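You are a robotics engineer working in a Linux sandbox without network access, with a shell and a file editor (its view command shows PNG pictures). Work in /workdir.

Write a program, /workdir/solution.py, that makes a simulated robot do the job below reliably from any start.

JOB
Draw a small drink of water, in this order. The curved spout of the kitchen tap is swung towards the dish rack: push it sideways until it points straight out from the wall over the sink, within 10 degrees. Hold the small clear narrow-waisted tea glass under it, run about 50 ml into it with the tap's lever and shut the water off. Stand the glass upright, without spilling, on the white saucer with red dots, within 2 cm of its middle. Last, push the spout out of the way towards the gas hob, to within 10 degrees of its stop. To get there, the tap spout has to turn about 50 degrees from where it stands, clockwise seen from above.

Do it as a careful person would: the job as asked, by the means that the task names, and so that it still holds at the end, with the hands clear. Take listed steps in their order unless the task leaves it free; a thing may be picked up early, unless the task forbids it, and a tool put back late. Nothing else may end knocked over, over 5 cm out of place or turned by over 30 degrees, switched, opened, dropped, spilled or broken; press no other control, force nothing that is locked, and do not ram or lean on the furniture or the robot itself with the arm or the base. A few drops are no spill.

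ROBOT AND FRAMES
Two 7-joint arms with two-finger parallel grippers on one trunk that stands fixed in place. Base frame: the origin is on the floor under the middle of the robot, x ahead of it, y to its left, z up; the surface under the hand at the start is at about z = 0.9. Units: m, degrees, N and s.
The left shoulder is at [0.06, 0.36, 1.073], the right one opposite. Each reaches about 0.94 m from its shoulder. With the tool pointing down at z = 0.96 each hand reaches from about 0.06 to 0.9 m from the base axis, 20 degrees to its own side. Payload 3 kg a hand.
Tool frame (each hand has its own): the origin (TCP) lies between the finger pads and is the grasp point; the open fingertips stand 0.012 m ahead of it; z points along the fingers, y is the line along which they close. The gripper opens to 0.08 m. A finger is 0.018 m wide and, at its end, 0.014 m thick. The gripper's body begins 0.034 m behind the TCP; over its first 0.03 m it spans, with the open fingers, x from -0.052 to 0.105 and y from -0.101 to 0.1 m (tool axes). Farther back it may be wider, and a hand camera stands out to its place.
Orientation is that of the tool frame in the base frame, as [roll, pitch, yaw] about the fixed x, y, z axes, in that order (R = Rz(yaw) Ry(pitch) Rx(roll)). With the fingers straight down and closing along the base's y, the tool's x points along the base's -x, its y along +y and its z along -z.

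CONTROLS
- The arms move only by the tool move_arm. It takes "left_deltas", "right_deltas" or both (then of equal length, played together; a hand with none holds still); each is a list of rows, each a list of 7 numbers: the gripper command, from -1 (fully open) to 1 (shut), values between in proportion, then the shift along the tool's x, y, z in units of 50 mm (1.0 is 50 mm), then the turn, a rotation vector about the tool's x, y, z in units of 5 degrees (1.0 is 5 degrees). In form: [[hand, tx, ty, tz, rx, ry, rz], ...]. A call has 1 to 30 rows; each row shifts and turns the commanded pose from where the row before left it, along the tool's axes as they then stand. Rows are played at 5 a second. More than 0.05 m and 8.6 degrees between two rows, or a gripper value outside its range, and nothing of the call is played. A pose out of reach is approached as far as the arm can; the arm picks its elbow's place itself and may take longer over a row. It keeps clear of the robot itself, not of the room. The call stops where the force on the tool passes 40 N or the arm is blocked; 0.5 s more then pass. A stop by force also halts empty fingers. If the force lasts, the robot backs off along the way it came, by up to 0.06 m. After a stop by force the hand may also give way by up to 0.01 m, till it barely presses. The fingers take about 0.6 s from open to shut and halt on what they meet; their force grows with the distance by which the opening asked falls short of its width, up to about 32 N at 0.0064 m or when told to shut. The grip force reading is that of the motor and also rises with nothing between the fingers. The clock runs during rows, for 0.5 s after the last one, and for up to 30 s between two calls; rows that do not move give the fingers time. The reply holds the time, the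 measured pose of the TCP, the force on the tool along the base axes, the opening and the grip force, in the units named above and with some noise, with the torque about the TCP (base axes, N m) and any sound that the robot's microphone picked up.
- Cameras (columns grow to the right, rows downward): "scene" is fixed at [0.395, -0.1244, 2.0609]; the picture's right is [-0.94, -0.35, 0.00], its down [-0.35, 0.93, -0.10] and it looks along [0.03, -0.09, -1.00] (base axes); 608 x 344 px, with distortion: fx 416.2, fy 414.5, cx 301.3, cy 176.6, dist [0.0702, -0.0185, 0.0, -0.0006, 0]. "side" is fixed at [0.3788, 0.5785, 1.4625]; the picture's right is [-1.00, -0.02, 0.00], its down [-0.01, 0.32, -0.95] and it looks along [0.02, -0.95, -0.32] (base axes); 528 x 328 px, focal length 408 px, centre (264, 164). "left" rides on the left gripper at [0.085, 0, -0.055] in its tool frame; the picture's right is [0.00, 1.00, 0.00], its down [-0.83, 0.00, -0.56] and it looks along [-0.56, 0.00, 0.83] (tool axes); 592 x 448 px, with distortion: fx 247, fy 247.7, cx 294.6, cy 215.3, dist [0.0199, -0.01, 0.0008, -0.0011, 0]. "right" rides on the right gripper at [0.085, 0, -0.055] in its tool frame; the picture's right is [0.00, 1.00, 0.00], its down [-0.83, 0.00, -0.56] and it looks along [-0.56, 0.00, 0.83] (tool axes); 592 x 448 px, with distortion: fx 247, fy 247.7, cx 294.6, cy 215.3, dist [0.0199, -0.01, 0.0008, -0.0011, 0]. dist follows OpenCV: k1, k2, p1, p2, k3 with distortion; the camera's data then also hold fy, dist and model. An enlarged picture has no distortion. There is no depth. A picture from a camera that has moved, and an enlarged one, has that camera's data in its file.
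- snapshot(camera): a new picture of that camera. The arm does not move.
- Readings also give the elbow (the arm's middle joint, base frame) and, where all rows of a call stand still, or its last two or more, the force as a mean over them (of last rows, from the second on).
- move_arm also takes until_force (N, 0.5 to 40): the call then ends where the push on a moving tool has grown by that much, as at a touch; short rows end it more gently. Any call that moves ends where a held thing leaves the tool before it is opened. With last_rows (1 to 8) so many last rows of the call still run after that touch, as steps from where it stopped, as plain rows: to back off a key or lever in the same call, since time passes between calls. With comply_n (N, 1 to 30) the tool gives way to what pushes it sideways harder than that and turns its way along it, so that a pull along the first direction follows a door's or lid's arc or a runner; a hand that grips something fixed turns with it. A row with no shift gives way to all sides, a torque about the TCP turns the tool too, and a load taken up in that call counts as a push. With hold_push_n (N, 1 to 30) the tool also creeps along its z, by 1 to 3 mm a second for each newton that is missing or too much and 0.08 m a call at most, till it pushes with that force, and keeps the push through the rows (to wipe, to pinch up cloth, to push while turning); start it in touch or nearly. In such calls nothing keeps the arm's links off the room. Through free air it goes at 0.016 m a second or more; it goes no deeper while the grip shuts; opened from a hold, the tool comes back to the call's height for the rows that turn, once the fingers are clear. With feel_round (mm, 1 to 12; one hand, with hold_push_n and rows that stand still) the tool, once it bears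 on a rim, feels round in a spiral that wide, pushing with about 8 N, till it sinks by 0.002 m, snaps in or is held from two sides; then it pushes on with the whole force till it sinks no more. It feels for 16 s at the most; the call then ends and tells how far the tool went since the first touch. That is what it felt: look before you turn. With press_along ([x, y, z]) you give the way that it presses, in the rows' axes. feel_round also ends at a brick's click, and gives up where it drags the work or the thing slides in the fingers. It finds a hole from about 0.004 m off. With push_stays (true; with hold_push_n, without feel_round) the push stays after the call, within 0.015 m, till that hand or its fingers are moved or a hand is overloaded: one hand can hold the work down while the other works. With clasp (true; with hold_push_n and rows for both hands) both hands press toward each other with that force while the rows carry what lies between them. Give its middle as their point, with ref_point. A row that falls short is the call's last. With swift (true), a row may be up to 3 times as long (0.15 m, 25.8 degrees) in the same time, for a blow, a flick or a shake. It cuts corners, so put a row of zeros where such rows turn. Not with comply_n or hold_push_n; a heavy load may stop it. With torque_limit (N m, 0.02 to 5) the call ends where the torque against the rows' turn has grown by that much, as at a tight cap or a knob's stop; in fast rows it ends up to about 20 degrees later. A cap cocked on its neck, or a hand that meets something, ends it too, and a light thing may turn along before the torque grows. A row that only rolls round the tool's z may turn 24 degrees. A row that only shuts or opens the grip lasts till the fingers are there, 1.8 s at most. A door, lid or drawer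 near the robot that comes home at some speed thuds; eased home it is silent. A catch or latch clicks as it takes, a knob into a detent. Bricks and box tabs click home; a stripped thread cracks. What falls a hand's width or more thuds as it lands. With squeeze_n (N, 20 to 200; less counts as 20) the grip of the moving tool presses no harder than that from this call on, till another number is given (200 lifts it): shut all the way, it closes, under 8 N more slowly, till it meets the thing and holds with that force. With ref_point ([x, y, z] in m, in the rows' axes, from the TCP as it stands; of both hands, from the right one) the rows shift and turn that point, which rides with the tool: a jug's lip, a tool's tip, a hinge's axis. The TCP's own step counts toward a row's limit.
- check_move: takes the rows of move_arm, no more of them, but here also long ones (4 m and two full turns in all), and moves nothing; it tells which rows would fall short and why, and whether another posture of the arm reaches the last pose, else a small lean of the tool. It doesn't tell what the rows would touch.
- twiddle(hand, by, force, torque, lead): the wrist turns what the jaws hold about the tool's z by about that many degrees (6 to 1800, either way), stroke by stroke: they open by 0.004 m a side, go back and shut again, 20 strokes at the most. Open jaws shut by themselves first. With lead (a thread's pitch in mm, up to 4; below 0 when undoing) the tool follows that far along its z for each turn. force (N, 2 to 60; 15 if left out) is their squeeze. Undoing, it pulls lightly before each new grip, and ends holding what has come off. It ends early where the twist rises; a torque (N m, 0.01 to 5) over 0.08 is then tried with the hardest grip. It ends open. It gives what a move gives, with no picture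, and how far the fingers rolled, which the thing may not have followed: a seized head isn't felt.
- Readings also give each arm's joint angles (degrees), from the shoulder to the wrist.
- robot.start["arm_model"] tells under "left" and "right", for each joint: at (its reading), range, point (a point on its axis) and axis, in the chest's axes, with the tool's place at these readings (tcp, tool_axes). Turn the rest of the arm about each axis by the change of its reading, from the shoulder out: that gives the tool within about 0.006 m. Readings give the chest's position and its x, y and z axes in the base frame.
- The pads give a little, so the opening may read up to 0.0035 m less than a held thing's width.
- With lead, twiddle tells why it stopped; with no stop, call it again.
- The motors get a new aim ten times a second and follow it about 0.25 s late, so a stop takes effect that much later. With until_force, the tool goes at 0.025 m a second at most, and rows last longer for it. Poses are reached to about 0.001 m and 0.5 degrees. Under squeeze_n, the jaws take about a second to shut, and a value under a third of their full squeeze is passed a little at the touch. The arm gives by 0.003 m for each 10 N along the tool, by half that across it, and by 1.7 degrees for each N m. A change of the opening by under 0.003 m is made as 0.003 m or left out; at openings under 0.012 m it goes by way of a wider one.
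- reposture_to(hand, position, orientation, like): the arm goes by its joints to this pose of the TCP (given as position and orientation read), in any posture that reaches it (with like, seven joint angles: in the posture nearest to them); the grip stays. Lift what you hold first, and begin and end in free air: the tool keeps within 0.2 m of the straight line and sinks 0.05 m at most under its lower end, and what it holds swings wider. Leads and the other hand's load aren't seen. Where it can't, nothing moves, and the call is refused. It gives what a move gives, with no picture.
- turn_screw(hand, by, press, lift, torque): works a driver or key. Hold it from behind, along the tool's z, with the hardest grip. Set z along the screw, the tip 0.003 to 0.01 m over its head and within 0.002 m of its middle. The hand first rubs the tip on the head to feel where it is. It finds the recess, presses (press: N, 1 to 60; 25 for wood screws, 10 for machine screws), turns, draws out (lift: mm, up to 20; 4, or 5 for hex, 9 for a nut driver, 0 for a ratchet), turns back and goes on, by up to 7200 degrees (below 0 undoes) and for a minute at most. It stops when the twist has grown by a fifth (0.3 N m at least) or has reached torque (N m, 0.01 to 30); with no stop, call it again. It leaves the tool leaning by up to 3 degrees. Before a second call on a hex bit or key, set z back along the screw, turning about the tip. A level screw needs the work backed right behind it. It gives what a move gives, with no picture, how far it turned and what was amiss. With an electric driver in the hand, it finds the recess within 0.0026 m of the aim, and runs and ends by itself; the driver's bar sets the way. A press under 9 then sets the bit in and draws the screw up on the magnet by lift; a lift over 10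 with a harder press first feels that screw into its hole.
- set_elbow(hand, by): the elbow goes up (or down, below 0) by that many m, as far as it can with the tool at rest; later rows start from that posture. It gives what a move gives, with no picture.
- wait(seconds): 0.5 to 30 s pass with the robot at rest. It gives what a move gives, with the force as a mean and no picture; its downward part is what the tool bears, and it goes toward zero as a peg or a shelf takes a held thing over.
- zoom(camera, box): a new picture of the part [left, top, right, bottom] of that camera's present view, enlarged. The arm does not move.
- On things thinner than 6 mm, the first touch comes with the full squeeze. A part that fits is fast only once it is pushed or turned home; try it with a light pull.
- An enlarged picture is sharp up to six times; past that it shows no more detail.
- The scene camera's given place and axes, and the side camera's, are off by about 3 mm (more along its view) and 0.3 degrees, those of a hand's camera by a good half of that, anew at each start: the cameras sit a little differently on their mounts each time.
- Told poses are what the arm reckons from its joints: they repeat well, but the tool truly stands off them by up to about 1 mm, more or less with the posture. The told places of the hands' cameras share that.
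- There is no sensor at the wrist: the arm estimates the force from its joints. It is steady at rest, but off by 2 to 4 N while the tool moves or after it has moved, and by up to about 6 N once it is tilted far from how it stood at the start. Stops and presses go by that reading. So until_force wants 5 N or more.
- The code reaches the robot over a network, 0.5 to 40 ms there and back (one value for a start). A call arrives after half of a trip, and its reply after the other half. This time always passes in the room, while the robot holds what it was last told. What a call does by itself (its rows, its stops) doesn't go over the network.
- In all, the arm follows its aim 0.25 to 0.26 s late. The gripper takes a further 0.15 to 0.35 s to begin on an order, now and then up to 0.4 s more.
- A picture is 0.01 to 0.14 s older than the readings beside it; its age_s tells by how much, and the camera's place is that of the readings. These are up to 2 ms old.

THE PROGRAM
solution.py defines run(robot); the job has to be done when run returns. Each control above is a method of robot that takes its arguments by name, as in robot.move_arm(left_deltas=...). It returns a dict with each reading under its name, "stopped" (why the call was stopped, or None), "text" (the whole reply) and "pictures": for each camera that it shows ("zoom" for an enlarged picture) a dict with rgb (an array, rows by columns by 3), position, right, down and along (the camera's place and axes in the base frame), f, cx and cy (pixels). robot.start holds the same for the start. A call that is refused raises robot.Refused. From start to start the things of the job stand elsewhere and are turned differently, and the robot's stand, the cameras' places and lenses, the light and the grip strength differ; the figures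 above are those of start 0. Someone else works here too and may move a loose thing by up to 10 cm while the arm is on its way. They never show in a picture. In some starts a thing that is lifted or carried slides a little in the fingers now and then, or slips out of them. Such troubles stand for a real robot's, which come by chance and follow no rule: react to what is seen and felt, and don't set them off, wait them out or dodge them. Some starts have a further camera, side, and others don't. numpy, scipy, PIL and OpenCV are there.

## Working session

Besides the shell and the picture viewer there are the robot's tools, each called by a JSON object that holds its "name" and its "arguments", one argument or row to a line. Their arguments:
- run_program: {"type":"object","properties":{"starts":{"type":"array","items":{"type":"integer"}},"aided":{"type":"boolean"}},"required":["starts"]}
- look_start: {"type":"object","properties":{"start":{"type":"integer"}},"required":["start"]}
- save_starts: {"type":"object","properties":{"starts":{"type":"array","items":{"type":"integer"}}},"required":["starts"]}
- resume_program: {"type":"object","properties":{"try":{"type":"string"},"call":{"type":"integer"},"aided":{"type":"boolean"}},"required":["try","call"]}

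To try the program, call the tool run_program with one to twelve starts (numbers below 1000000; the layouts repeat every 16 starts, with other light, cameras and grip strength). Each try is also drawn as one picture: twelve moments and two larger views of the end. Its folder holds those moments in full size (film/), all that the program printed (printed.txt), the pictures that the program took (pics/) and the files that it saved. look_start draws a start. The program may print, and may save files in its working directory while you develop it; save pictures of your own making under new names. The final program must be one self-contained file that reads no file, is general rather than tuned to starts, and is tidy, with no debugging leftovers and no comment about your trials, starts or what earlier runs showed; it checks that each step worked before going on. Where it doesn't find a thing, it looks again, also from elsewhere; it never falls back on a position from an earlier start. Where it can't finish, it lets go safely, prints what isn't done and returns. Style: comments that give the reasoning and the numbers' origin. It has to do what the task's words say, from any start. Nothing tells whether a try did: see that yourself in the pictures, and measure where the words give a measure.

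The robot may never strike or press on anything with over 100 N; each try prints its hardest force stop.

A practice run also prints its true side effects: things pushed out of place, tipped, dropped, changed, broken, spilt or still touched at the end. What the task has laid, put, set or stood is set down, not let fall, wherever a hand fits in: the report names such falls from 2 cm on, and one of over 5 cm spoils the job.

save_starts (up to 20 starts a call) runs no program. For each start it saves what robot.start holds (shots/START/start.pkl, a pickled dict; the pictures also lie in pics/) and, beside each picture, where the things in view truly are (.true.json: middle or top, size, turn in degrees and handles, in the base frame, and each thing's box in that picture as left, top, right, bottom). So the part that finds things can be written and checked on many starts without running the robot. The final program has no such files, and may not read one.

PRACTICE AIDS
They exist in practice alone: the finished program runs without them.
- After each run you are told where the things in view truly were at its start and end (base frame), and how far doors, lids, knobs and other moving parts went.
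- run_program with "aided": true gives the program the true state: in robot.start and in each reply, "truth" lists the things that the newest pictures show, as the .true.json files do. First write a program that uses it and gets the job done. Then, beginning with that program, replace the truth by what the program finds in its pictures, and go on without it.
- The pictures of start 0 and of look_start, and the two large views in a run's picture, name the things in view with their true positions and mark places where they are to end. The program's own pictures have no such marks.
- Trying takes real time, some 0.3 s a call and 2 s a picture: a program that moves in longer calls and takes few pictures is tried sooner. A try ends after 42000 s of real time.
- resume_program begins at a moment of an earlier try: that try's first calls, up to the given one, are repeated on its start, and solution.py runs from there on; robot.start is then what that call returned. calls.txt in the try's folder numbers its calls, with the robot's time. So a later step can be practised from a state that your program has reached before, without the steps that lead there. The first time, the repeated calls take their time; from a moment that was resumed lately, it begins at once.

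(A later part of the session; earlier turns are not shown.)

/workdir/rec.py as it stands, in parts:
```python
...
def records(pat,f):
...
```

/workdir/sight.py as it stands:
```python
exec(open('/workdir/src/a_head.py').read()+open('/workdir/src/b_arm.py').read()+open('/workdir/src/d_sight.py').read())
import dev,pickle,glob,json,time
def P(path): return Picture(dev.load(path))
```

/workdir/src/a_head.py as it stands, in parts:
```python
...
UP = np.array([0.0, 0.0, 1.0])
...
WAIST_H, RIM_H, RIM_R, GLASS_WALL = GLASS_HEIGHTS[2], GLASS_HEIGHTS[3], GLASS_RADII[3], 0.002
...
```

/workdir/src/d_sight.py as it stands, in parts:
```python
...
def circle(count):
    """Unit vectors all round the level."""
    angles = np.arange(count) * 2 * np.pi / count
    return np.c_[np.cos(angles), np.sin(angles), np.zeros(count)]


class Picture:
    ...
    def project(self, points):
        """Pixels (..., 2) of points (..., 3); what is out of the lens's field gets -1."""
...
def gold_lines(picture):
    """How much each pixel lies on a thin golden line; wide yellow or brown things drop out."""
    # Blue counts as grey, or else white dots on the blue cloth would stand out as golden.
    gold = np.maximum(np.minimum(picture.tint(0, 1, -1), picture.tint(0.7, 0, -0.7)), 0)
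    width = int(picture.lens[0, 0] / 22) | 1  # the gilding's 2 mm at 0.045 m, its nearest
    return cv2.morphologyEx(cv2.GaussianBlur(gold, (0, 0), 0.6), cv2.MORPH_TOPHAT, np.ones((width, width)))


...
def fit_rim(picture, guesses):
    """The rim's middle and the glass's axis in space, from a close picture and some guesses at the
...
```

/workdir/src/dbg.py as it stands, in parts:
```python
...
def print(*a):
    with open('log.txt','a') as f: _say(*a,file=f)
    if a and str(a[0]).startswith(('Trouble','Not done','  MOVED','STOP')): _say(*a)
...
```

{"name": "run_program", "arguments": {
  "starts": [28,29,30,31,32,33,34,35],
  "aided": true
}}

```text
start 28: the program ran to its end; ended at 179 s after 131 calls; force stops 0; side effects: none; picture: runs/025_start28/film.png
truly, at the start (base frame, m): tap spout middle [0.788, -0.174, 1.117], turned to 50.0 degrees (shut -35.0, open 50.0); tea glass middle [0.538, -0.584, 0.943], turned -141.0 degrees; tea saucer middle [0.492, -0.417, 0.908], turned -150.0 degrees; serving spoon middle [0.68, -0.521, 1.005], turned 119.0 degrees; serving spoon middle [0.723, -0.524, 1.009], turned 34.0 degrees; serving spoon middle [0.701, -0.556, 1.003], turned -82.0 degrees; glass wall cupboard door middle [0.628, -0.321, 1.754], turned to 0.0 degrees (shut 0.0, open 92.0); cutlery cup middle [0.7, -0.535, 0.967], turned -90.0 degrees; jar of pepper paste middle [0.73, -0.4, 0.95], turned -94.0 degrees
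truly, at the end (base frame, m): tap spout middle [0.765, -0.055, 1.117], turned to -27.9 degrees (shut -35.0, open 50.0); tea glass middle [0.494, -0.42, 0.948], turned -51.0 degrees; tea saucer middle [0.492, -0.417, 0.908], turned -150.0 degrees; blue dish cloth middle [0.474, 0.217, 0.916], its own corners [[0.387, 0.247, 0.901], [0.435, 0.147, 0.902], [0.554, 0.129, 0.901], [0.514, 0.329, 0.924]], 51% lying open; kitchen tap lever middle [0.794, -0.171, 0.968], turned to 0.0 degrees (shut 0.0, open 48.0); silk posy in foam middle [0.84, 0.16, 1.026], turned -90.0 degrees; soap pump middle [0.85, -0.255, 1.06], slid to -0.0 (shut 0.0, open 0.014); lace pot middle [0.84, 0.158, 0.963], turned -90.0 degrees; washing-up liquid dispenser middle [0.865, -0.255, 0.968], turned -90.0 degrees; sink caddy middle [0.865, -0.3, 0.927], turned -90.0 degrees; jar of pepper paste middle [0.73, -0.4, 0.95], turned -94.0 degrees
truly, parts that move: tap spout turns from -35 (shut) to 50 (open) degrees: 50 at the start, -27.9 to 50 on the way, -27.9 at the end; glass wall cupboard door turns from 0 (shut) to 92 (open) degrees: 0 at the start, 0 to 0 on the way, 0 at the end; hob spark button slides from 0 (shut) to 3 (open) mm: -0 at the start, -0 to -0 on the way, -0 at the end; front left hob knob turns from 0 (shut) to 160 (open) degrees: 0 at the start, 0 to 0 on the way, 0 at the end; back left hob knob turns from 0 (shut) to 160 (open) degrees: 0 at the start, 0 to 0 on the way, 0 at the end; front right hob knob turns from 0 (shut) to 160 (open) degrees: 0 at the start, 0 to 0 on the way, 0 at the end; back right hob knob turns from 0 (shut) to 160 (open) degrees: 0 at the start, 0 to 0 on the way, 0 at the end; soap pump slides from 0 (shut) to 14 (open) mm: -0 at the start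, -0 to -0 on the way, -0 at the end
STOP deviates #125 [-21.  -5.  46. 127.  66.  11. -69.]

start 29: the program ran to its end; ended at 178 s after 137 calls; force stops 0; side effects: none; picture: runs/025_start29/film.png
truly, at the start (base frame, m): tap spout middle [0.738, -0.224, 1.117], turned to 50.0 degrees (shut -35.0, open 50.0); tea glass middle [0.478, -0.438, 0.943], turned 112.0 degrees; tea saucer middle [0.409, -0.67, 0.908], turned 21.0 degrees; glass wall cupboard door middle [0.578, -0.371, 1.754], turned to 0.0 degrees (shut 0.0, open 92.0); corner wall cupboard door middle [0.578, -0.662, 1.754], turned to 0.0 degrees (shut 0.0, open 92.0)
truly, at the end (base frame, m): tap spout middle [0.716, -0.104, 1.117], turned to -28.8 degrees (shut -35.0, open 50.0); tea glass middle [0.403, -0.671, 0.948], turned 146.0 degrees; tea saucer middle [0.409, -0.67, 0.908], turned 21.0 degrees; blue dish cloth middle [0.424, 0.167, 0.916], its own corners [[0.337, 0.197, 0.901], [0.385, 0.097, 0.902], [0.504, 0.079, 0.901], [0.464, 0.279, 0.924]], 51% lying open; kitchen tap lever middle [0.744, -0.221, 0.967], turned to -0.0 degrees (shut 0.0, open 48.0); hob spark button middle [0.405, 0.325, 0.964], slid to -0.0 (shut 0.0, open 0.003); silk posy in foam middle [0.79, 0.11, 1.026], turned -90.0 degrees; front right hob knob middle [0.655, 0.325, 0.97], turned to 0.0 degrees (shut 0.0, open 160.0); soap pump middle [0.8, -0.305, 1.06], slid to -0.0 (shut 0.0, open 0.014); lace pot middle [0.79, 0.108, 0.963], turned -90.0 degrees; back right hob knob middle [0.74, 0.325, 0.97], turned to 0.0 degrees (shut 0.0, open 160.0); washing-up liquid dispenser middle [0.815, -0.305, 0.968], turned -90.0 degrees; steel soup pot lid middle [0.505, 0.505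, 1.089], turned -90.0 degrees; steel soup pot middle [0.505, 0.505, 1.027], turned -90.0 degrees; sink caddy middle [0.815, -0.35, 0.927], turned -90.0 degrees; hob drawer middle [0.526, 0.329, 0.764], slid to 0.0 (shut 0.0, open 0.379)
truly, parts that move: tap spout turns from -35 (shut) to 50 (open) degrees: 50 at the start, -28.8 to 50 on the way, -28.8 at the end; glass wall cupboard door turns from 0 (shut) to 92 (open) degrees: 0 at the start, 0 to 0 on the way, 0 at the end; corner wall cupboard door turns from 0 (shut) to 92 (open) degrees: 0 at the start, 0 to 0 on the way, 0 at the end; front left hob knob turns from 0 (shut) to 160 (open) degrees: 0 at the start, 0 to 0 on the way, 0 at the end; hob spark button slides from 0 (shut) to 3 (open) mm: -0 at the start, -0 to -0 on the way, -0 at the end; back left hob knob turns from 0 (shut) to 160 (open) degrees: 0 at the start, 0 to 0 on the way, 0 at the end; front right hob knob turns from 0 (shut) to 160 (open) degrees: 0 at the start, 0 to 0 on the way, 0 at the end; kitchen tap lever turns from 0 (shut) to 48 (open) degrees: -0 at the start, -0 to 4.4 on the way, -0 at the end

start 30: the program ran to its end; ended at 175 s after 136 calls; force stops 0; side effects: none; picture: runs/025_start30/film.png
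truly, at the start (base frame, m): tap spout middle [0.788, -0.173, 1.117], turned to 50.0 degrees (shut -35.0, open 50.0); tea glass middle [0.426, -0.524, 0.943], turned -36.0 degrees; tea saucer middle [0.41, -0.278, 0.908], turned -140.0 degrees; serving spoon middle [0.68, -0.521, 1.005], turned 119.0 degrees; glass wall cupboard door middle [0.628, -0.321, 1.754], turned to 0.0 degrees (shut 0.0, open 92.0); serving spoon middle [0.724, -0.524, 1.009], turned 34.0 degrees; serving spoon middle [0.702, -0.556, 1.003], turned -82.0 degrees
truly, at the end (base frame, m): tap spout middle [0.765, -0.056, 1.117], turned to -27.5 degrees (shut -35.0, open 50.0); tea glass middle [0.412, -0.276, 0.948], turned 83.0 degrees; tea saucer middle [0.41, -0.278, 0.908], turned -141.0 degrees; blue dish cloth middle [0.474, 0.217, 0.916], its own corners [[0.387, 0.247, 0.901], [0.435, 0.147, 0.902], [0.554, 0.129, 0.901], [0.514, 0.329, 0.924]], 51% lying open; kitchen tap lever middle [0.794, -0.17, 0.967], turned to -0.0 degrees (shut 0.0, open 48.0); silk posy in foam middle [0.84, 0.16, 1.026], turned -90.0 degrees; soap pump middle [0.85, -0.255, 1.06], slid to -0.0 (shut 0.0, open 0.014); lace pot middle [0.84, 0.158, 0.963], turned -90.0 degrees; washing-up liquid dispenser middle [0.865, -0.255, 0.968], turned -90.0 degrees; sink caddy middle [0.865, -0.3, 0.927], turned -90.0 degrees; jar of pepper paste middle [0.73, -0.4, 0.95], turned -94.0 degrees
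truly, parts that move: tap spout turns from -35 (shut) to 50 (open) degrees: 50 at the start, -27.5 to 50 on the way, -27.5 at the end; glass wall cupboard door turns from 0 (shut) to 92 (open) degrees: 0 at the start, 0 to 0 on the way, 0 at the end; front left hob knob turns from 0 (shut) to 160 (open) degrees: 0 at the start, 0 to 0 on the way, 0 at the end; hob spark button slides from 0 (shut) to 3 (open) mm: -0 at the start, -0 to -0 on the way, -0 at the end; back left hob knob turns from 0 (shut) to 160 (open) degrees: 0 at the start, 0 to 0 on the way, 0 at the end; front right hob knob turns from 0 (shut) to 160 (open) degrees: 0 at the start, 0 to 0 on the way, 0 at the end; back right hob knob turns from 0 (shut) to 160 (open) degrees: 0 at the start, 0 to 0 on the way, 0 at the end; kitchen tap lever turns from 0 (shut) to 48 (open) degrees: -0 at the start, -0 to 4.1 on the way, -0 at the end

start 31: the program ran to its end; ended at 304 s after 262 calls; force stops 0; side effects: none; picture: runs/025_start31/film.png
truly, at the start (base frame, m): tap spout middle [0.638, -0.224, 1.117], turned to 50.0 degrees (shut -35.0, open 50.0); tea glass middle [0.201, -0.568, 0.943], turned 64.0 degrees; tea saucer middle [0.386, -0.415, 0.908], turned 126.0 degrees; serving spoon middle [0.53, -0.571, 1.005], turned 119.0 degrees; serving spoon middle [0.573, -0.574, 1.009], turned 34.0 degrees; glass wall cupboard door middle [0.478, -0.371, 1.754], turned to 0.0 degrees (shut 0.0, open 92.0)
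truly, at the end (base frame, m): tap spout middle [0.604, -0.151, 1.117], turned to 0.7 degrees (shut -35.0, open 50.0); tea glass middle [0.388, -0.421, 0.948], turned 33.0 degrees; tea saucer middle [0.386, -0.415, 0.908], turned 126.0 degrees; serving spoon middle [0.53, -0.571, 1.005], turned 119.0 degrees; jar of pepper paste middle [0.58, -0.45, 0.95], turned -94.0 degrees; serving spoon middle [0.573, -0.574, 1.009], turned 34.0 degrees; cutlery cup middle [0.55, -0.585, 0.967], turned -90.0 degrees; serving spoon middle [0.551, -0.606, 1.003], turned -82.0 degrees; kitchen tap lever middle [0.644, -0.221, 0.967], turned to -0.0 degrees (shut 0.0, open 48.0); blue dish cloth middle [0.324, 0.167, 0.916], its own corners [[0.237, 0.197, 0.901], [0.285, 0.097, 0.902], [0.404, 0.079, 0.901], [0.364, 0.279, 0.924]], 51% lying open; soap pump middle [0.7, -0.305, 1.06], slid to -0.0 (shut 0.0, open 0.014); dish sponge middle [0.715, -0.395, 0.921]; sink caddy middle [0.715, -0.35, 0.927], turned -90.0 degrees; washing-up liquid dispenser middle [0.715, -0.305, 0.968], turned -90.0 degrees; lace pot middle [0.69, 0.108, 0.963], turned -90.0 degrees; dish rack middle [0.61, -0.72, 0.963], turned -90.0 degrees
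truly, parts that move: tap spout turns from -35 (shut) to 50 (open) degrees: 50 at the start, 0.7 to 50 on the way, 0.7 at the end; glass wall cupboard door turns from 0 (shut) to 92 (open) degrees: 0 at the start, 0 to 0 on the way, 0 at the end; hob spark button slides from 0 (shut) to 3 (open) mm: -0 at the start, -0 to -0 on the way, -0 at the end; front left hob knob turns from 0 (shut) to 160 (open) degrees: 0 at the start, 0 to 0 on the way, 0 at the end; back left hob knob turns from 0 (shut) to 160 (open) degrees: 0 at the start, 0 to 0 on the way, 0 at the end; front right hob knob turns from 0 (shut) to 160 (open) degrees: 0 at the start, 0 to 0 on the way, 0 at the end; back right hob knob turns from 0 (shut) to 160 (open) degrees: 0 at the start, 0 to 0 on the way, 0 at the end; hob drawer slides from 0 (shut) to 379 (open) mm: 0 at the start, 0 to 0 on the way, 0 at the end
STOP deviates #103 [-99. -67.  30. 143.  28. 100. -81.]
Not done: fill the glass and stand it on the saucer; push the spout towards the hob. Reason: the glass doesn't come to stand in the saucer's middle.

start 32: the program ran to its end; ended at 158 s after 128 calls; force stops 0; side effects: none; picture: runs/025_start32/film.png
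truly, at the start (base frame, m): tap spout middle [0.638, -0.173, 1.117], turned to 50.0 degrees (shut -35.0, open 50.0); tea glass middle [0.407, -0.568, 0.943], turned 173.0 degrees; tea saucer middle [0.288, -0.326, 0.908], turned -161.0 degrees; glass wall cupboard door middle [0.478, -0.321, 1.754], turned to 0.0 degrees (shut 0.0, open 92.0); serving spoon middle [0.53, -0.521, 1.005], turned 119.0 degrees
truly, at the end (base frame, m): tap spout middle [0.604, -0.101, 1.117], turned to 0.7 degrees (shut -35.0, open 50.0); tea glass middle [0.277, -0.317, 0.951], turned -39.0 degrees; tea saucer middle [0.288, -0.326, 0.908], turned -161.0 degrees; kitchen tap lever middle [0.644, -0.17, 0.967], turned to -0.0 degrees (shut 0.0, open 48.0); serving spoon middle [0.53, -0.521, 1.005], turned 119.0 degrees; blue dish cloth middle [0.324, 0.217, 0.916], its own corners [[0.237, 0.247, 0.901], [0.285, 0.147, 0.902], [0.404, 0.129, 0.901], [0.364, 0.329, 0.924]], 51% lying open; jar of pepper paste middle [0.58, -0.4, 0.95], turned -94.0 degrees; cutlery cup middle [0.55, -0.535, 0.967], turned -90.0 degrees; serving spoon middle [0.574, -0.524, 1.009], turned 34.0 degrees; silk posy in foam middle [0.69, 0.16, 1.026], turned -90.0 degrees; serving spoon middle [0.552, -0.556, 1.003], turned -82.0 degrees; soap pump middle [0.7, -0.255, 1.06], slid to -0.0 (shut 0.0, open 0.014); lace pot middle [0.69, 0.158, 0.963], turned -90.0 degrees; washing-up liquid dispenser middle [0.715, -0.255, 0.968], turned -90.0 degrees; sink caddy middle [0.715, -0.3, 0.927], turned -90.0 degrees; dish sponge middle [0.715, -0.345, 0.921]
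truly, parts that move: tap spout turns from -35 (shut) to 50 (open) degrees: 50 at the start, 0.7 to 50 on the way, 0.7 at the end; glass wall cupboard door turns from 0 (shut) to 92 (open) degrees: 0 at the start, 0 to 0 on the way, 0 at the end; front left hob knob turns from 0 (shut) to 160 (open) degrees: 0 at the start, 0 to 0 on the way, 0 at the end; back left hob knob turns from 0 (shut) to 160 (open) degrees: 0 at the start, 0 to 0 on the way, 0 at the end; hob spark button slides from 0 (shut) to 3 (open) mm: -0 at the start, -0 to -0 on the way, -0 at the end; front right hob knob turns from 0 (shut) to 160 (open) degrees: 0 at the start, 0 to 0 on the way, 0 at the end; back right hob knob turns from 0 (shut) to 160 (open) degrees: 0 at the start, 0 to 0 on the way, 0 at the end; soap pump slides from 0 (shut) to 14 (open) mm: -0 at the start, -0 to -0 on the way, -0 at the end
Not done: fill the glass and stand it on the saucer; push the spout towards the hob. Reason: the glass doesn't stand upright.

start 33: the program ran to its end; ended at 181 s after 134 calls; force stops 0; side effects: none; picture: runs/025_start33/film.png
truly, at the start (base frame, m): tap spout middle [0.638, -0.224, 1.117], turned to 50.0 degrees (shut -35.0, open 50.0); tea glass middle [0.172, -0.565, 0.943], turned 72.0 degrees; tea saucer middle [0.333, -0.628, 0.908], turned -53.0 degrees; glass wall cupboard door middle [0.478, -0.371, 1.754], turned to 0.0 degrees (shut 0.0, open 92.0); corner wall cupboard door middle [0.478, -0.662, 1.754], turned to 0.0 degrees (shut 0.0, open 92.0); serving spoon middle [0.53, -0.571, 1.005], turned 119.0 degrees
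truly, at the end (base frame, m): tap spout middle [0.616, -0.104, 1.117], turned to -28.6 degrees (shut -35.0, open 50.0); tea glass middle [0.334, -0.628, 0.948], turned 12.0 degrees; tea saucer middle [0.333, -0.628, 0.908], turned -53.0 degrees; blue dish cloth middle [0.324, 0.167, 0.916], its own corners [[0.237, 0.197, 0.901], [0.285, 0.097, 0.902], [0.404, 0.079, 0.901], [0.364, 0.279, 0.924]], 51% lying open; kitchen tap lever middle [0.644, -0.221, 0.968], turned to 0.0 degrees (shut 0.0, open 48.0); silk posy in foam middle [0.69, 0.11, 1.026], turned -90.0 degrees; front right hob knob middle [0.555, 0.325, 0.97], turned to 0.0 degrees (shut 0.0, open 160.0); lace pot middle [0.69, 0.108, 0.963], turned -90.0 degrees; soap pump middle [0.7, -0.305, 1.06], slid to -0.0 (shut 0.0, open 0.014); back right hob knob middle [0.64, 0.325, 0.97], turned to 0.0 degrees (shut 0.0, open 160.0); washing-up liquid dispenser middle [0.715, -0.305, 0.968], turned -90.0 degrees; sink caddy middle [0.715, -0.35, 0.927], turned -90.0 degrees; jar of pepper paste middle [0.58, -0.45, 0.95], turned -94.0 degrees
truly, parts that move: tap spout turns from -35 (shut) to 50 (open) degrees: 50 at the start, -28.6 to 50 on the way, -28.6 at the end; glass wall cupboard door turns from 0 (shut) to 92 (open) degrees: 0 at the start, 0 to 0 on the way, 0 at the end; corner wall cupboard door turns from 0 (shut) to 92 (open) degrees: 0 at the start, 0 to 0 on the way, 0 at the end; front left hob knob turns from 0 (shut) to 160 (open) degrees: 0 at the start, 0 to 0 on the way, 0 at the end; hob spark button slides from 0 (shut) to 3 (open) mm: -0 at the start, -0 to -0 on the way, -0 at the end; back left hob knob turns from 0 (shut) to 160 (open) degrees: 0 at the start, 0 to 0 on the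 way, 0 at the end; front right hob knob turns from 0 (shut) to 160 (open) degrees: 0 at the start, 0 to 0 on the way, 0 at the end; back right hob knob turns from 0 (shut) to 160 (open) degrees: 0 at the start, 0 to 0 on the way, 0 at the end

start 34: the program ran to its end; ended at 169 s after 131 calls; force stops 0; side effects: none; picture: runs/025_start34/film.png
truly, at the start (base frame, m): tap spout middle [0.638, -0.173, 1.117], turned to 50.0 degrees (shut -35.0, open 50.0); tea glass middle [0.343, -0.512, 0.943], turned -81.0 degrees; tea saucer middle [0.353, -0.354, 0.908], turned -112.0 degrees; serving spoon middle [0.53, -0.521, 1.005], turned 119.0 degrees; glass wall cupboard door middle [0.478, -0.321, 1.754], turned to 0.0 degrees (shut 0.0, open 92.0); serving spoon middle [0.574, -0.524, 1.009], turned 34.0 degrees; serving spoon middle [0.552, -0.556, 1.003], turned -82.0 degrees
truly, at the end (base frame, m): tap spout middle [0.616, -0.054, 1.117], turned to -29.0 degrees (shut -35.0, open 50.0); tea glass middle [0.356, -0.353, 0.948], turned -51.0 degrees; tea saucer middle [0.353, -0.354, 0.908], turned -112.0 degrees; blue dish cloth middle [0.324, 0.217, 0.916], its own corners [[0.237, 0.247, 0.901], [0.285, 0.147, 0.902], [0.404, 0.129, 0.901], [0.364, 0.329, 0.924]], 51% lying open; front left hob knob middle [0.385, 0.375, 0.97], turned to 0.0 degrees (shut 0.0, open 160.0); kitchen tap lever middle [0.644, -0.17, 0.967], turned to -0.0 degrees (shut 0.0, open 48.0); silk posy in foam middle [0.69, 0.16, 1.026], turned -90.0 degrees; front right hob knob middle [0.555, 0.375, 0.97], turned to 0.0 degrees (shut 0.0, open 160.0); lace pot middle [0.69, 0.158, 0.963], turned -90.0 degrees; soap pump middle [0.7, -0.255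, 1.06], slid to -0.0 (shut 0.0, open 0.014); back right hob knob middle [0.64, 0.375, 0.97], turned to 0.0 degrees (shut 0.0, open 160.0); washing-up liquid dispenser middle [0.715, -0.255, 0.968], turned -90.0 degrees; steel soup pot lid middle [0.405, 0.555, 1.089], turned -90.0 degrees; sink caddy middle [0.715, -0.3, 0.927], turned -90.0 degrees; jar of pepper paste middle [0.58, -0.4, 0.95], turned -94.0 degrees
truly, parts that move: tap spout turns from -35 (shut) to 50 (open) degrees: 50 at the start, -29 to 50 on the way, -29 at the end; glass wall cupboard door turns from 0 (shut) to 92 (open) degrees: 0 at the start, 0 to 0 on the way, 0 at the end; front left hob knob turns from 0 (shut) to 160 (open) degrees: 0 at the start, 0 to 0 on the way, 0 at the end; back left hob knob turns from 0 (shut) to 160 (open) degrees: 0 at the start, 0 to 0 on the way, 0 at the end; hob spark button slides from 0 (shut) to 3 (open) mm: -0 at the start, -0 to -0 on the way, -0 at the end; front right hob knob turns from 0 (shut) to 160 (open) degrees: 0 at the start, 0 to 0 on the way, 0 at the end; back right hob knob turns from 0 (shut) to 160 (open) degrees: 0 at the start, 0 to 0 on the way, 0 at the end; kitchen tap lever turns from 0 (shut) to 48 (open) degrees: -0 at the start, -0 to 4.8 on the way, -0 at the end

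start 35: the program ran to its end; ended at 183 s after 139 calls; force stops 0; side effects: none; picture: runs/025_start35/film.png
truly, at the start (base frame, m): tap spout middle [0.738, -0.223, 1.117], turned to 50.0 degrees (shut -35.0, open 50.0); tea glass middle [0.402, -0.417, 0.943], turned 165.0 degrees; tea saucer middle [0.463, -0.586, 0.908], turned 158.0 degrees; serving spoon middle [0.63, -0.571, 1.005], turned 119.0 degrees; glass wall cupboard door middle [0.578, -0.371, 1.754], turned to 0.0 degrees (shut 0.0, open 92.0)
truly, at the end (base frame, m): tap spout middle [0.717, -0.102, 1.117], turned to -30.4 degrees (shut -35.0, open 50.0); tea glass middle [0.464, -0.587, 0.948], turned 9.0 degrees; tea saucer middle [0.463, -0.586, 0.908], turned 159.0 degrees; blue dish cloth middle [0.424, 0.167, 0.916], its own corners [[0.337, 0.197, 0.901], [0.385, 0.097, 0.902], [0.504, 0.079, 0.901], [0.464, 0.279, 0.924]], 51% lying open; kitchen tap lever middle [0.744, -0.22, 0.968], turned to 0.0 degrees (shut 0.0, open 48.0); silk posy in foam middle [0.79, 0.11, 1.026], turned -90.0 degrees; front right hob knob middle [0.655, 0.325, 0.97], turned to 0.0 degrees (shut 0.0, open 160.0); lace pot middle [0.79, 0.108, 0.963], turned -90.0 degrees; soap pump middle [0.8, -0.305, 1.06], slid to -0.0 (shut 0.0, open 0.014); back right hob knob middle [0.74, 0.325, 0.97], turned to 0.0 degrees (shut 0.0, open 160.0); washing-up liquid dispenser middle [0.815, -0.305, 0.968], turned -90.0 degrees; steel soup pot lid middle [0.505, 0.505, 1.089], turned -90.0 degrees; steel soup pot middle [0.505, 0.505, 1.027], turned -90.0 degrees; sink caddy middle [0.815, -0.35, 0.927], turned -90.0 degrees; jar of pepper paste middle [0.68, -0.45, 0.95], turned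 -94.0 degrees
truly, parts that move: tap spout turns from -35 (shut) to 50 (open) degrees: 50 at the start, -30.4 to 50 on the way, -30.4 at the end; glass wall cupboard door turns from 0 (shut) to 92 (open) degrees: 0 at the start, 0 to 0 on the way, 0 at the end; hob spark button slides from 0 (shut) to 3 (open) mm: -0 at the start, -0 to -0 on the way, -0 at the end; front left hob knob turns from 0 (shut) to 160 (open) degrees: 0 at the start, 0 to 0 on the way, 0 at the end; back left hob knob turns from 0 (shut) to 160 (open) degrees: 0 at the start, 0 to 0 on the way, 0 at the end; front right hob knob turns from 0 (shut) to 160 (open) degrees: 0 at the start, 0 to 0 on the way, 0 at the end; back right hob knob turns from 0 (shut) to 160 (open) degrees: 0 at the start, 0 to 0 on the way, 0 at the end; hob drawer slides from 0 (shut) to 379 (open) mm: 0 at the start, 0 to 0 on the way, 0 at the end
  MOVED #27 pick_glass free [-35.  71.   0.] tilt 0
```

```bash
cd /workdir && grep -n -B2 -A2 'STOP dev' runs/025_start28/log.txt runs/025_start31/log.txt | cut -c1-220; echo; awk '/== pass_to_right/{f=1} f' runs/025_start31/log.txt | cut -c1-190 | head -70
```

```text
runs/025_start28/log.txt-128-#124 168.8 repo r [0.6091, -0.263, 1.0933] F [-0.4, -2.7, -0.5] w 0.05 0.1 q [-25, -11, 32, 134, 41, 34, -89] dq 3.5 ([0.494, -0.42, 0.948], 0)  
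runs/025_start28/log.txt-129-#125 170.1 repo r [0.6385, -0.1306, 1.1465] F [-1.4, -2.4, -1.3] w 0.05 0.1 q [-14, -5, 40, 128, 65, 10, -68] dq 6.5 ([0.494, -0.42, 0.948], 0)  
runs/025_start28/log.txt:130:STOP deviates #125 [-21.  -5.  46. 127.  66.  11. -69.]
runs/025_start28/log.txt-131-#126 170.8 move r [0.6389, -0.1294, 1.1476] F [-0.3, -0.4, -2.6] w 0.05 0.0 q [-14, -5, 40, 127, 66, 10, -69]  ([0.494, -0.42, 0.948], 0)  
runs/025_start28/log.txt-132-   find_spout ((0.25), 2.1) 0.00
--
runs/025_start31/log.txt-97-#102 124.7 repo r [0.3932, -0.4232, 1.1576] F [-0.6, 0.6, 1.9] w 0.0398 0.0 q [-78, -69, 38, 147, 53, 94, -84] dq 0.2 ([0.517, -0.156, 0.979], 1)  
runs/025_start31/log.txt-98-#103 126.0 repo r [0.248, -0.5499, 1.1896] F [-0.1, 0.6, -0.3] w 0.0398 0.0 q [-93, -65, 28, 144, 25, 97, -77] dq 6.0 ([0.517, -0.156, 0.979], 1)  
runs/025_start31/log.txt:99:STOP deviates #103 [-99. -67.  30. 143.  28. 100. -81.]
runs/025_start31/log.txt-100-#104 126.8 move r [0.2482, -0.5496, 1.1908] F [-0.6, 0.4, -0.5] w 0.0398 0.1 q [-93, -65, 28, 144, 25, 97, -77]  ([0.517, -0.156, 0.979], 1)  
runs/025_start31/log.txt-101-   find_saucer (([ 0.387 , -0.4197,  0.9   ]), 'err', ([ 1. , -4.7, -0. ])) 6.00

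== pass_to_right
#102 124.7 repo r [0.3932, -0.4232, 1.1576] F [-0.6, 0.6, 1.9] w 0.0398 0.0 q [-78, -69, 38, 147, 53, 94, -84] dq 0.2 ([0.517, -0.156, 0.979], 1)  
#103 126.0 repo r [0.248, -0.5499, 1.1896] F [-0.1, 0.6, -0.3] w 0.0398 0.0 q [-93, -65, 28, 144, 25, 97, -77] dq 6.0 ([0.517, -0.156, 0.979], 1)  
STOP deviates #103 [-99. -67.  30. 143.  28. 100. -81.]
#104 126.8 move r [0.2482, -0.5496, 1.1908] F [-0.6, 0.4, -0.5] w 0.0398 0.1 q [-93, -65, 28, 144, 25, 97, -77]  ([0.517, -0.156, 0.979], 1)  
   find_saucer (([ 0.387 , -0.4197,  0.9   ]), 'err', ([ 1. , -4.7, -0. ])) 6.00
#106 131.4 move l [0.3929, -0.2014, 0.9993] F [-1.3, -0.5, -2.5] w 0.0386 29.8 q [14, 21, 38, 123, 118, 46, -153]  ([0.394, -0.203, 0.994], 1)  
#107 134.7 repo r [0.3387, -0.3043, 1.1459] F [-1.2, 0.9, -0.2] w 0.0398 0.1 q [-58, -77, 38, 148, 42, 104, -94] dq 3.8 ([0.394, -0.203, 0.994], 1)  
#108 136.0 repo r [0.3944, -0.1996, 1.0883] F [-0.2, 0.9, 0.6] w 0.0398 0.0 q [-54, -73, 54, 145, 60, 98, -110] dq 5.4 ([0.394, -0.203, 0.994], 1)  
#109 136.7 move r [0.3943, -0.1999, 1.0885] F [-0.1, 1.0, 0.5] w 0.0398 0.0 q [-54, -73, 54, 145, 60, 98, -110]  ([0.394, -0.203, 0.994], 1)  
#110 138.1 move r [0.3944, -0.2004, 1.0877] F [-1.7, 0.1, 0.3] w 0.0796 0.0 q [-54, -73, 54, 145, 60, 98, -110]  ([0.394, -0.203, 0.994], 1)  
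   fit_rim ((([ 0.3941, -0.2002,  1.0353]), 'err', ([ 0.1,  2.8, -1.2])), 'tilt 0.5', 1) 0.98
#112 140.1 move r [0.3936, -0.2009, 1.0575] F [-1.1, 0.8, 0.5] w 0.0796 0.0 q [-53, -73, 57, 148, 63, 95, -111]  ([0.394, -0.203, 0.994], 1)  
   fit_rim ((([ 0.3941, -0.2008,  1.0364]), 'err', ([ 0.1,  2.2, -0.1])), 'tilt 0.8', 1) 0.98
#114 142.1 move r [0.3939, -0.2013, 1.0286] F [0.3, -0.2, 1.3] w 0.0796 0.0 q [-52, -74, 61, 151, 66, 93, -112]  ([0.394, -0.203, 0.994], 1)  
   fit_rim ((([ 0.3938, -0.201 ,  1.0365]), 'err', ([-0.2,  2. ,  0. ])), 'tilt 0.9', 1) 0.96
#116 144.4 move r [0.3935, -0.2012, 1.0284] F [-0.6, -0.1, 1.6] w 0.0499 29.0 q [-52, -74, 61, 151, 66, 93, -112]  ([0.394, -0.203, 0.994], 1)  
#117 145.9 move l [0.3931, -0.2016, 0.9989] F [-1.4, -1.5, -1.6] w 0.0796 0.0 q [14, 21, 38, 123, 118, 46, -153]  ([0.395, -0.203, 0.993], 1)  
#118 148.5 move l [0.4015, -0.1031, 1.015] F [-3.5, -0.8, -2.8] w 0.0796 0.0 q [6, 7, 35, 137, 113, 59, -148]  ([0.395, -0.203, 0.993], 1)  
   fit_rim ((([ 0.3947, -0.2012,  1.0361]), 'err', ([-0.3,  1.8,  0.6])), 'tilt 0.9', 1) 0.97
== serve
== hover_over_saucer
#120 152.9 move r [0.3854, -0.42, 1.0272] F [0.3, -0.9, 0.3] w 0.0499 29.1 q [-75, -59, 53, 154, 51, 85, -145]  ([0.387, -0.421, 0.992], 1)  
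   fit_rim ((([ 0.3863, -0.4198,  1.0351]), 'err', ([-0.7,  1.2,  0.6])), 'tilt 0.2', 1) 0.99
   find_saucer None 3.00
#123 155.7 move r [0.3456, -0.5006, 1.0277] F [0.6, 1.7, 0.5] w 0.0499 29.2 q [-80, -48, 47, 153, 36, 80, -180]  ([0.347, -0.501, 0.993], 0)  
   fit_rim ((([ 0.3468, -0.5007,  1.0363]), 'err', ([-0.2,  0.3,  0.8])), 'tilt 0.2', 0) 1.00
   find_saucer (([ 0.3883, -0.4191,  0.9   ]), 'err', ([ 2.3, -4.1, -0. ])) 5.00
#126 158.6 move r [0.3867, -0.4188, 1.0164] F [-0.3, -0.2, 0.9] w 0.0499 29.4 q [-75, -58, 54, 155, 52, 83, -146]  ([0.388, -0.42, 0.982], 0)  
   fit_rim ((([ 0.388 , -0.4188,  1.0245]), 'err', ([0. , 1.2, 0. ])), 'tilt 0.1', 0) 0.99
   find_saucer None 3.00
== touch_down
#129 160.2 move r [0.3871, -0.4187, 0.9984] F [-1.3, -0.1, 0.8] w 0.0499 29.1 q [-76, -57, 57, 156, 55, 81, -146]  ([0.388, -0.42, 0.964], 0)  
#130 163.2 move r [0.3872, -0.4186, 0.9829] F [0.9, -0.8, 0.4] w 0.0499 28.6 q [-75, -56, 59, 158, 56, 78, -147]  ([0.388, -0.42, 0.948], 0) stopped in row 12 (right hand): the force on the 
   find_saucer (([ 0.3884, -0.4184,  0.9   ]), 'err', ([ 2.4, -3.4, -0. ])) 4.00
== release
#132 164.6 move r [0.3871, -0.4186, 0.9829] F [0.9, -0.5, 0.4] w 0.08 0.0 q [-75, -56, 59, 158, 56, 78, -147]  ([0.388, -0.42, 0.948], 0)  
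#133 166.7 move r [0.3875, -0.4187, 1.0432] F [0.7, -0.8, -0.4] w 0.08 0.0 q [-74, -58, 50, 153, 49, 86, -144]  ([0.388, -0.42, 0.948], 0)  
   fit_rim ((([ 0.3881, -0.4179,  0.9902]), 'err', ([ 0.1,  2.1, -0.3])), 'tilt 1.3', 0) 1.00
   find_saucer None 3.00
== pick_glass
#136 169.5 repo r [0.3884, -0.4174, 1.0521] F [0.8, -0.2, -0.2] w 0.08 0.1 q [-76, -60, 51, 151, 49, 88, -144] dq 5.5 ([0.388, -0.42, 0.948], 0)  
#137 170.3 move r [0.3872, -0.4187, 1.0522] F [0.3, -0.3, 0.9] w 0.08 0.0 q [-76, -60, 50, 151, 49, 88, -144]  ([0.388, -0.42, 0.948], 0)  
#138 171.2 move r [0.3876, -0.4183, 1.0522] F [0.1, -0.6, 0.5] w 0.08 0.1 q [-76, -60, 50, 151, 49, 88, -144]  ([0.388, -0.42, 0.948], 0)  
   fit_rim ((([ 0.3881, -0.4173,  0.9896]), 'err', ([ 0.1,  2.7, -0.9])), 'tilt 1.9', 0) 1.00
#140 173.7 move r [0.3879, -0.4175, 1.012] F [0.8, 0.1, 1.2] w 0.08 0.1 q [-75, -58, 55, 155, 53, 82, -145]  ([0.388, -0.42, 0.948], 0)  
   fit_rim ((([ 0.3882, -0.4183,  0.9911]), 'err', ([0.2, 1.7, 0.6])), 'tilt 1.2', 0) 0.99
#142 175.7 move r [0.388, -0.4192, 0.9833] F [0.0, 0.0, 0.2] w 0.08 0.1 q [-76, -57, 60, 157, 56, 79, -147]  ([0.388, -0.42, 0.948], 0)  
   fit_rim ((([ 0.3882, -0.4182,  0.991 ]), 'err', ([0.2, 1.8, 0.5])), 'tilt 0.7', 0) 1.00
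#144 177.8 move r [0.3879, -0.4191, 0.9833] F [-0.1, 0.1, 0.4] w 0.0499 29.1 q [-76, -57, 60, 157, 56, 79, -147]  ([0.389, -0.42, 0.949], 1)  
#145 179.7 move r [0.388, -0.4189, 1.0332] F [0.1, -0.2, -1.0] w 0.0499 29.0 q [-76, -59, 53, 153, 51, 86, -145]  ([0.389, -0.419, 0.999], 1)  
   fit_rim ((([ 0.3893, -0.4186,  1.0417]), 'err', ([0.3, 1.4, 0.2])), 'tilt 0.7', 1) 0.99
== hover_over_saucer
#147 180.7 move r [0.3864, -0.4194, 1.0274] F [-1.0, 1.0, -0.5] w 0.0499 29.0 q [-75, -60, 53, 154, 51, 84, -145]  ([0.388, -0.42, 0.993], 1)  
   fit_rim ((([ 0.3877, -0.4188,  1.0354]), 'err', ([-0.3,  1.2, -0.1])), 'tilt 0.2', 1) 0.99
   find_saucer None 3.00
#150 183.5 move r [0.3466, -0.5003, 1.028] F [0.4, 1.2, -1.3] w 0.0499 29.4 q [-80, -50, 47, 154, 37, 79, -180]  ([0.348, -0.5, 0.994], 0)  
   fit_rim ((([ 0.3478, -0.4998,  1.0366]), 'err', ([-0.2,  0.2,  0.1])), 'tilt 0.2', 0) 1.00
   find_saucer (([ 0.3884, -0.4192,  0.9   ]), 'err', ([ 2.4, -4.2, -0. ])) 5.00
#153 186.4 move r [0.3873, -0.4195, 1.0173] F [-0.4, 0.5, -0.7] w 0.0499 29.6 q [-75, -59, 54, 155, 52, 82, -145]  ([0.389, -0.421, 0.983], 0)  
   fit_rim ((([ 0.3883, -0.4191,  1.0255]), 'err', ([-0.7,  1.9,  0. ])), 'tilt 0.2', 0) 0.99
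   find_saucer None 3.00
== touch_down
#156 188.1 move r [0.3867, -0.4197, 0.9975] F [-1.5, 0.4, -0.4] w 0.0499 29.4 q [-75, -58, 57, 157, 55, 80, -146]  ([0.388, -0.42, 0.963], 0)  
#157 191.0 move r [0.3867, -0.4195, 0.9832] F [0.0, -0.4, 0.1] w 0.0499 28.9 q [-75, -57, 59, 158, 56, 78, -147]  ([0.388, -0.421, 0.948], 0) stopped in row 12 (right hand): the force on the
   find_saucer (([ 0.3885, -0.4184,  0.9   ]), 'err', ([ 2.5, -3.4, -0. ])) 4.00
== release
#159 192.4 move r [0.3867, -0.4195, 0.9832] F [0.1, -0.4, 0.0] w 0.08 0.2 q [-75, -57, 59, 158, 56, 78, -147]  ([0.388, -0.421, 0.948], 0)  
#160 194.5 move r [0.3868, -0.42, 1.0428] F [-0.8, 0.0, -0.1] w 0.08 0.1 q [-75, -60, 51, 153, 50, 86, -144]  ([0.388, -0.421, 0.948], 0)  
   fit_rim ((([ 0.3878, -0.4184,  0.9896]), 'err', ([-0.2,  2.6, -0.9])), 'tilt 1.7', 0) 1.00
```

```bash
cd /workdir && awk '/== pass_to_right/{f=1} f' runs/025_start32/log.txt | cut -c1-190 | head -70
```

```text
== pass_to_right
#92 113.1 repo r [0.3999, -0.4112, 1.1674] F [-0.5, 0.4, -1.1] w 0.0397 0.0 q [48, -72, -40, 149, -42, 79, 6] dq 1.5 ([0.516, -0.101, 0.979], 1)  
#93 114.9 repo r [0.248, -0.499, 1.1898] F [0.3, 0.8, -0.8] w 0.0397 0.1 q [10, -70, -24, 147, -23, 101, -3] dq 2.5 ([0.516, -0.101, 0.979], 1)  
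#94 115.7 move r [0.2482, -0.4989, 1.1898] F [0.3, 0.7, -0.9] w 0.0397 0.1 q [10, -70, -24, 147, -23, 101, -3]  ([0.516, -0.101, 0.98], 1)  
   find_saucer (([ 0.2882, -0.3239,  0.9   ]), 'err', ([ 0.2,  2.1, -0. ])) 6.00
#96 120.2 move l [0.3956, -0.151, 0.9979] F [2.3, -0.7, 1.8] w 0.0375 22.2 q [20, 13, 27, 131, 117, 54, -151]  ([0.394, -0.148, 0.993], 1)  
#97 123.4 repo r [0.3132, -0.3263, 1.1883] F [0.1, -0.3, -1.3] w 0.0397 0.0 q [43, -75, -24, 154, -20, 84, -12] dq 0.2 ([0.394, -0.148, 0.993], 1)  
#98 124.7 repo r [0.3711, -0.2472, 1.1489] F [-1.2, 0.1, -0.4] w 0.0397 0.0 q [63, -64, -37, 152, -26, 72, -20] dq 2.7 ([0.394, -0.148, 0.993], 1)  
#99 126.1 repo r [0.3939, -0.149, 1.0877] F [-0.2, -0.8, -0.5] w 0.0397 0.0 q [85, -54, -52, 149, -34, 61, -27] dq 2.8 ([0.394, -0.148, 0.993], 1)  
#100 126.8 move r [0.3939, -0.149, 1.0881] F [0.4, -0.9, -1.2] w 0.0397 0.0 q [86, -54, -52, 149, -33, 61, -27]  ([0.394, -0.148, 0.993], 1)  
#101 128.1 move r [0.394, -0.149, 1.0881] F [0.4, -0.8, -1.2] w 0.0797 0.0 q [86, -54, -52, 149, -33, 61, -27]  ([0.394, -0.148, 0.993], 1)  
   fit_rim ((([ 0.3943, -0.149 ,  1.0352]), 'err', ([ 0.3, -1. , -0.3])), 'tilt 0.5', 1) 1.00
#103 130.2 move r [0.3942, -0.1493, 1.0573] F [-0.9, -0.1, 0.4] w 0.0797 0.0 q [85, -52, -55, 152, -35, 56, -27]  ([0.394, -0.148, 0.993], 1)  
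   fit_rim ((([ 0.3942, -0.1495,  1.0355]), 'err', ([ 0.2, -1.5, -0. ])), 'tilt 0.7', 1) 0.98
#105 132.2 move r [0.3942, -0.15, 1.028] F [0.0, 0.9, -0.2] w 0.0797 0.1 q [86, -50, -59, 154, -38, 52, -27]  ([0.394, -0.148, 0.993], 1)  
   fit_rim ((([ 0.3938, -0.15  ,  1.0361]), 'err', ([-0.2, -2. ,  0.6])), 'tilt 0.6', 1) 0.94
#107 134.2 move r [0.3942, -0.15, 1.0283] F [2.0, 0.1, -1.0] w 0.0512 22.6 q [86, -50, -59, 154, -38, 52, -27]  ([0.394, -0.148, 0.993], 1)  
#108 135.7 move l [0.3955, -0.1508, 0.9982] F [3.6, -0.7, 1.6] w 0.08 0.1 q [20, 13, 27, 131, 117, 54, -151]  ([0.394, -0.148, 0.992], 1)  
#109 138.2 move l [0.4044, -0.0528, 1.0151] F [3.3, -1.4, 0.4] w 0.08 0.1 q [13, 2, 22, 143, 109, 65, -147]  ([0.394, -0.148, 0.992], 1)  
   fit_rim ((([ 0.3927, -0.1498,  1.0349]), 'err', ([-1.3, -1.8,  0.4])), 'tilt 0.7', 1) 0.93
== serve
== hover_over_saucer
#111 143.3 move r [0.2883, -0.3227, 1.0288] F [0.7, 2.2, -2.1] w 0.0512 23.3 q [65, -83, -55, 162, -38, 97, -98]  ([0.286, -0.322, 0.993], 0)  
   fit_rim ((([ 0.2988, -0.3268,  1.0394]), 'err', ([12.8, -4.8,  3.9])), 'tilt 3.7', 0) 0.63
   find_saucer (([ 0.2933, -0.3277,  0.9   ]), 'err', ([ 5.3, -1.7, -0. ])) 5.00
#114 145.0 move r [0.2819, -0.3237, 1.0153] F [0.5, 0.6, -0.8] w 0.0512 23.0 q [65, -80, -56, 163, -38, 97, -97]  ([0.278, -0.325, 0.98], 4)  
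   fit_rim ((([ 0.2818, -0.3252,  1.0203]), 'err', ([ 3.8, -0.2, -2.2])), 'tilt 23.8', 4) 0.98
   find_saucer (([ 0.293 , -0.3275,  0.9   ]), 'err', ([ 5. , -1.5, -0. ])) 5.00
#117 147.9 move r [0.2915, -0.3248, 1.0221] F [0.1, 1.1, -2.4] w 0.0512 23.5 q [70, -79, -69, 153, -27, 100, -101]  ([0.277, -0.318, 0.991], 23)  
   fit_rim ((([ 0.292 , -0.3276,  1.0261]), 'err', ([15. , -9.6, -7.4])), 'tilt 0.4', 23) 0.94
   find_saucer (([ 0.2948, -0.3283,  0.9   ]), 'err', ([ 6.8, -2.3, -0. ])) 5.00
#120 149.0 move r [0.2934, -0.3249, 1.0217] F [-0.5, 1.0, -2.5] w 0.0512 22.6 q [70, -79, -69, 152, -27, 100, -101]  ([0.278, -0.318, 0.99], 24)  
   fit_rim ((([ 0.2941, -0.3278,  1.0258]), 'err', ([16.1, -9.8, -6.7])), 'tilt 0.3', 24) 0.93
   find_saucer (([ 0.2946, -0.3284,  0.9   ]), 'err', ([ 6.6, -2.4, -0. ])) 5.00
== touch_down
#123 150.7 move r [0.2936, -0.3254, 1.0023] F [1.0, -0.3, -0.8] w 0.0512 22.9 q [70, -78, -72, 154, -30, 99, -103]  ([0.279, -0.318, 0.971], 24)  
#124 154.3 move r [0.2935, -0.3257, 0.982] F [0.5, -0.6, -1.0] w 0.0512 23.3 q [70, -78, -75, 155, -32, 97, -104]  ([0.279, -0.319, 0.951], 24) stopped in row 15 (right hand): the force on t
   find_saucer (([ 0.2959, -0.3296,  0.9   ]), 'err', ([ 7.9, -3.6, -0. ])) 5.00
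== release
#126 155.7 move r [0.2935, -0.3257, 0.982] F [0.1, -0.2, -1.1] w 0.08 0.0 q [70, -78, -75, 155, -32, 97, -104]  ([0.277, -0.317, 0.951], 21)  
#127 157.8 move r [0.2932, -0.3253, 1.0418] F [0.3, 0.9, -3.2] w 0.08 0.1 q [70, -79, -66, 151, -24, 102, -101]  ([0.277, -0.317, 0.951], 21)  
   fit_rim ((([ 0.2917, -0.3252,  0.9895]), 'err', ([14.7, -8.2, -4. ])), 'tilt 21.0', 21) 0.99
Not done: fill the glass and stand it on the saucer; push the spout towards the hob. Reason: the glass doesn't stand upright.
```

```bash
cd /workdir && cat rec.py; ls runs/025_start32/pics | tail -14; ls runs/025_start31/pics | sed -n '60,100p' | tr '\n' ' '
```

```text
from sight import *
import os
def records(pat,f):
    for d in sorted(glob.glob(pat)):
        if not os.path.exists(d+'/sight.jsonl'): continue
        idx={}
        for j in glob.glob(d+'/pics/*.json'):
            if 'true' in j: continue
            c=json.load(open(j)); idx.setdefault(json.dumps([c['position'],c.get('age_s')]),[]).append(j[:-5]+'.png')
        for l in open(d+'/sight.jsonl'):
            r=json.loads(l)
            if r['f']!=f: continue
            path=idx.get(json.dumps(r['key']))
            if path is None: continue
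            if len(path)>1:
                if 'sum' not in r: continue
                path.sort(key=lambda f:abs(int(cv2.imread(f).sum())-r['sum']))
            path=path[0]
            p=P(path); p.place=np.array(r['place']); r['args']=[np.array(a) for a in r['args']]
            yield path,p,r
139_right.json
139_right.png
141_right.json
141_right.png
142_right.json
142_right.png
144_right.json
144_right.png
145_right.json
145_right.png
149_right.json
149_right.png
152_right.json
152_right.png
106_left.png 111_left.json 111_left.png 113_left.json 113_left.png 125_right.json 125_right.png 132_right.json 132_right.png 135_right.json 135_right.png 137_right.json 137_right.png 142_right.json 142_right.png 144_right.json 144_right.png 145_right.json 145_right.png 147_right.json 147_right.png 148_right.json 148_right.png 151_right.json 151_right.png 152_right.json 152_right.png 155_right.json 155_right.png 158_right.json 158_right.png 159_right.json 159_right.png 164_right.json 164_right.png 166_right.json 166_right.png 168_right.json 168_right.png 172_right.json 172_right.png 
```

```bash
cd /workdir && cat sight.py; cat > t57.py <<'EOF'
from rec import *
R=list(records('runs/025_start32','fit_rim'))[-6:]
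ims=[]
for path,p,r in R[:3]:
    im=cv2.imread(path); g=(np.clip(gold_lines(p)/0.15,0,1)*255).astype(np.uint8); g=cv2.cvtColor(g,cv2.COLOR_GRAY2BGR)
    f=fit_rim(p,list(r['args'][0]))
    rot=Rotation.align_vectors([f[1]],[UP])[0]
    for u in p.project(f[0]+rot.apply(RIM_R*circle(60))): cv2.circle(g,tuple(int(x) for x in u),1,(0,0,255),-1)
    ims.append(np.vstack([im,g])); print(path,r['args'][0],f,fit_rim.score,r['glass']['centre'])
cv2.imwrite('v/a.png',np.hstack(ims))
EOF
python3 t57.py
```

```text
exec(open('/workdir/src/a_head.py').read()+open('/workdir/src/b_arm.py').read()+open('/workdir/src/d_sight.py').read())
import dev,pickle,glob,json,time
def P(path): return Picture(dev.load(path))
runs/025_start32/pics/132_right.png [[ 0.3928 -0.1509  1.0353]
 [ 0.394  -0.1497  1.0353]
 [ 0.394  -0.1497  1.0203]] (array([ 0.3927, -0.1498,  1.0349]), array([-0.0073,  0.0093,  0.9999])) 0.9333333333333333 [0.394, -0.148, 0.992]
runs/025_start32/pics/135_right.png [[ 0.2876 -0.3245  1.0362]
 [ 0.2878 -0.3243  1.0362]
 [ 0.2878 -0.3243  1.0212]] (array([ 0.2988, -0.3268,  1.0394]), array([-0.032 , -0.0567,  0.9979])) 0.6316666666666667 [0.286, -0.322, 0.993]
runs/025_start32/pics/138_right.png [[ 0.2906 -0.3264  1.0257]
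 [ 0.2928 -0.3272  1.0257]
 [ 0.2928 -0.3272  1.0107]] (array([ 0.2818, -0.3252,  1.0203]), array([-0.3217,  0.2438,  0.9149])) 0.98 [0.278, -0.325, 0.98]
```

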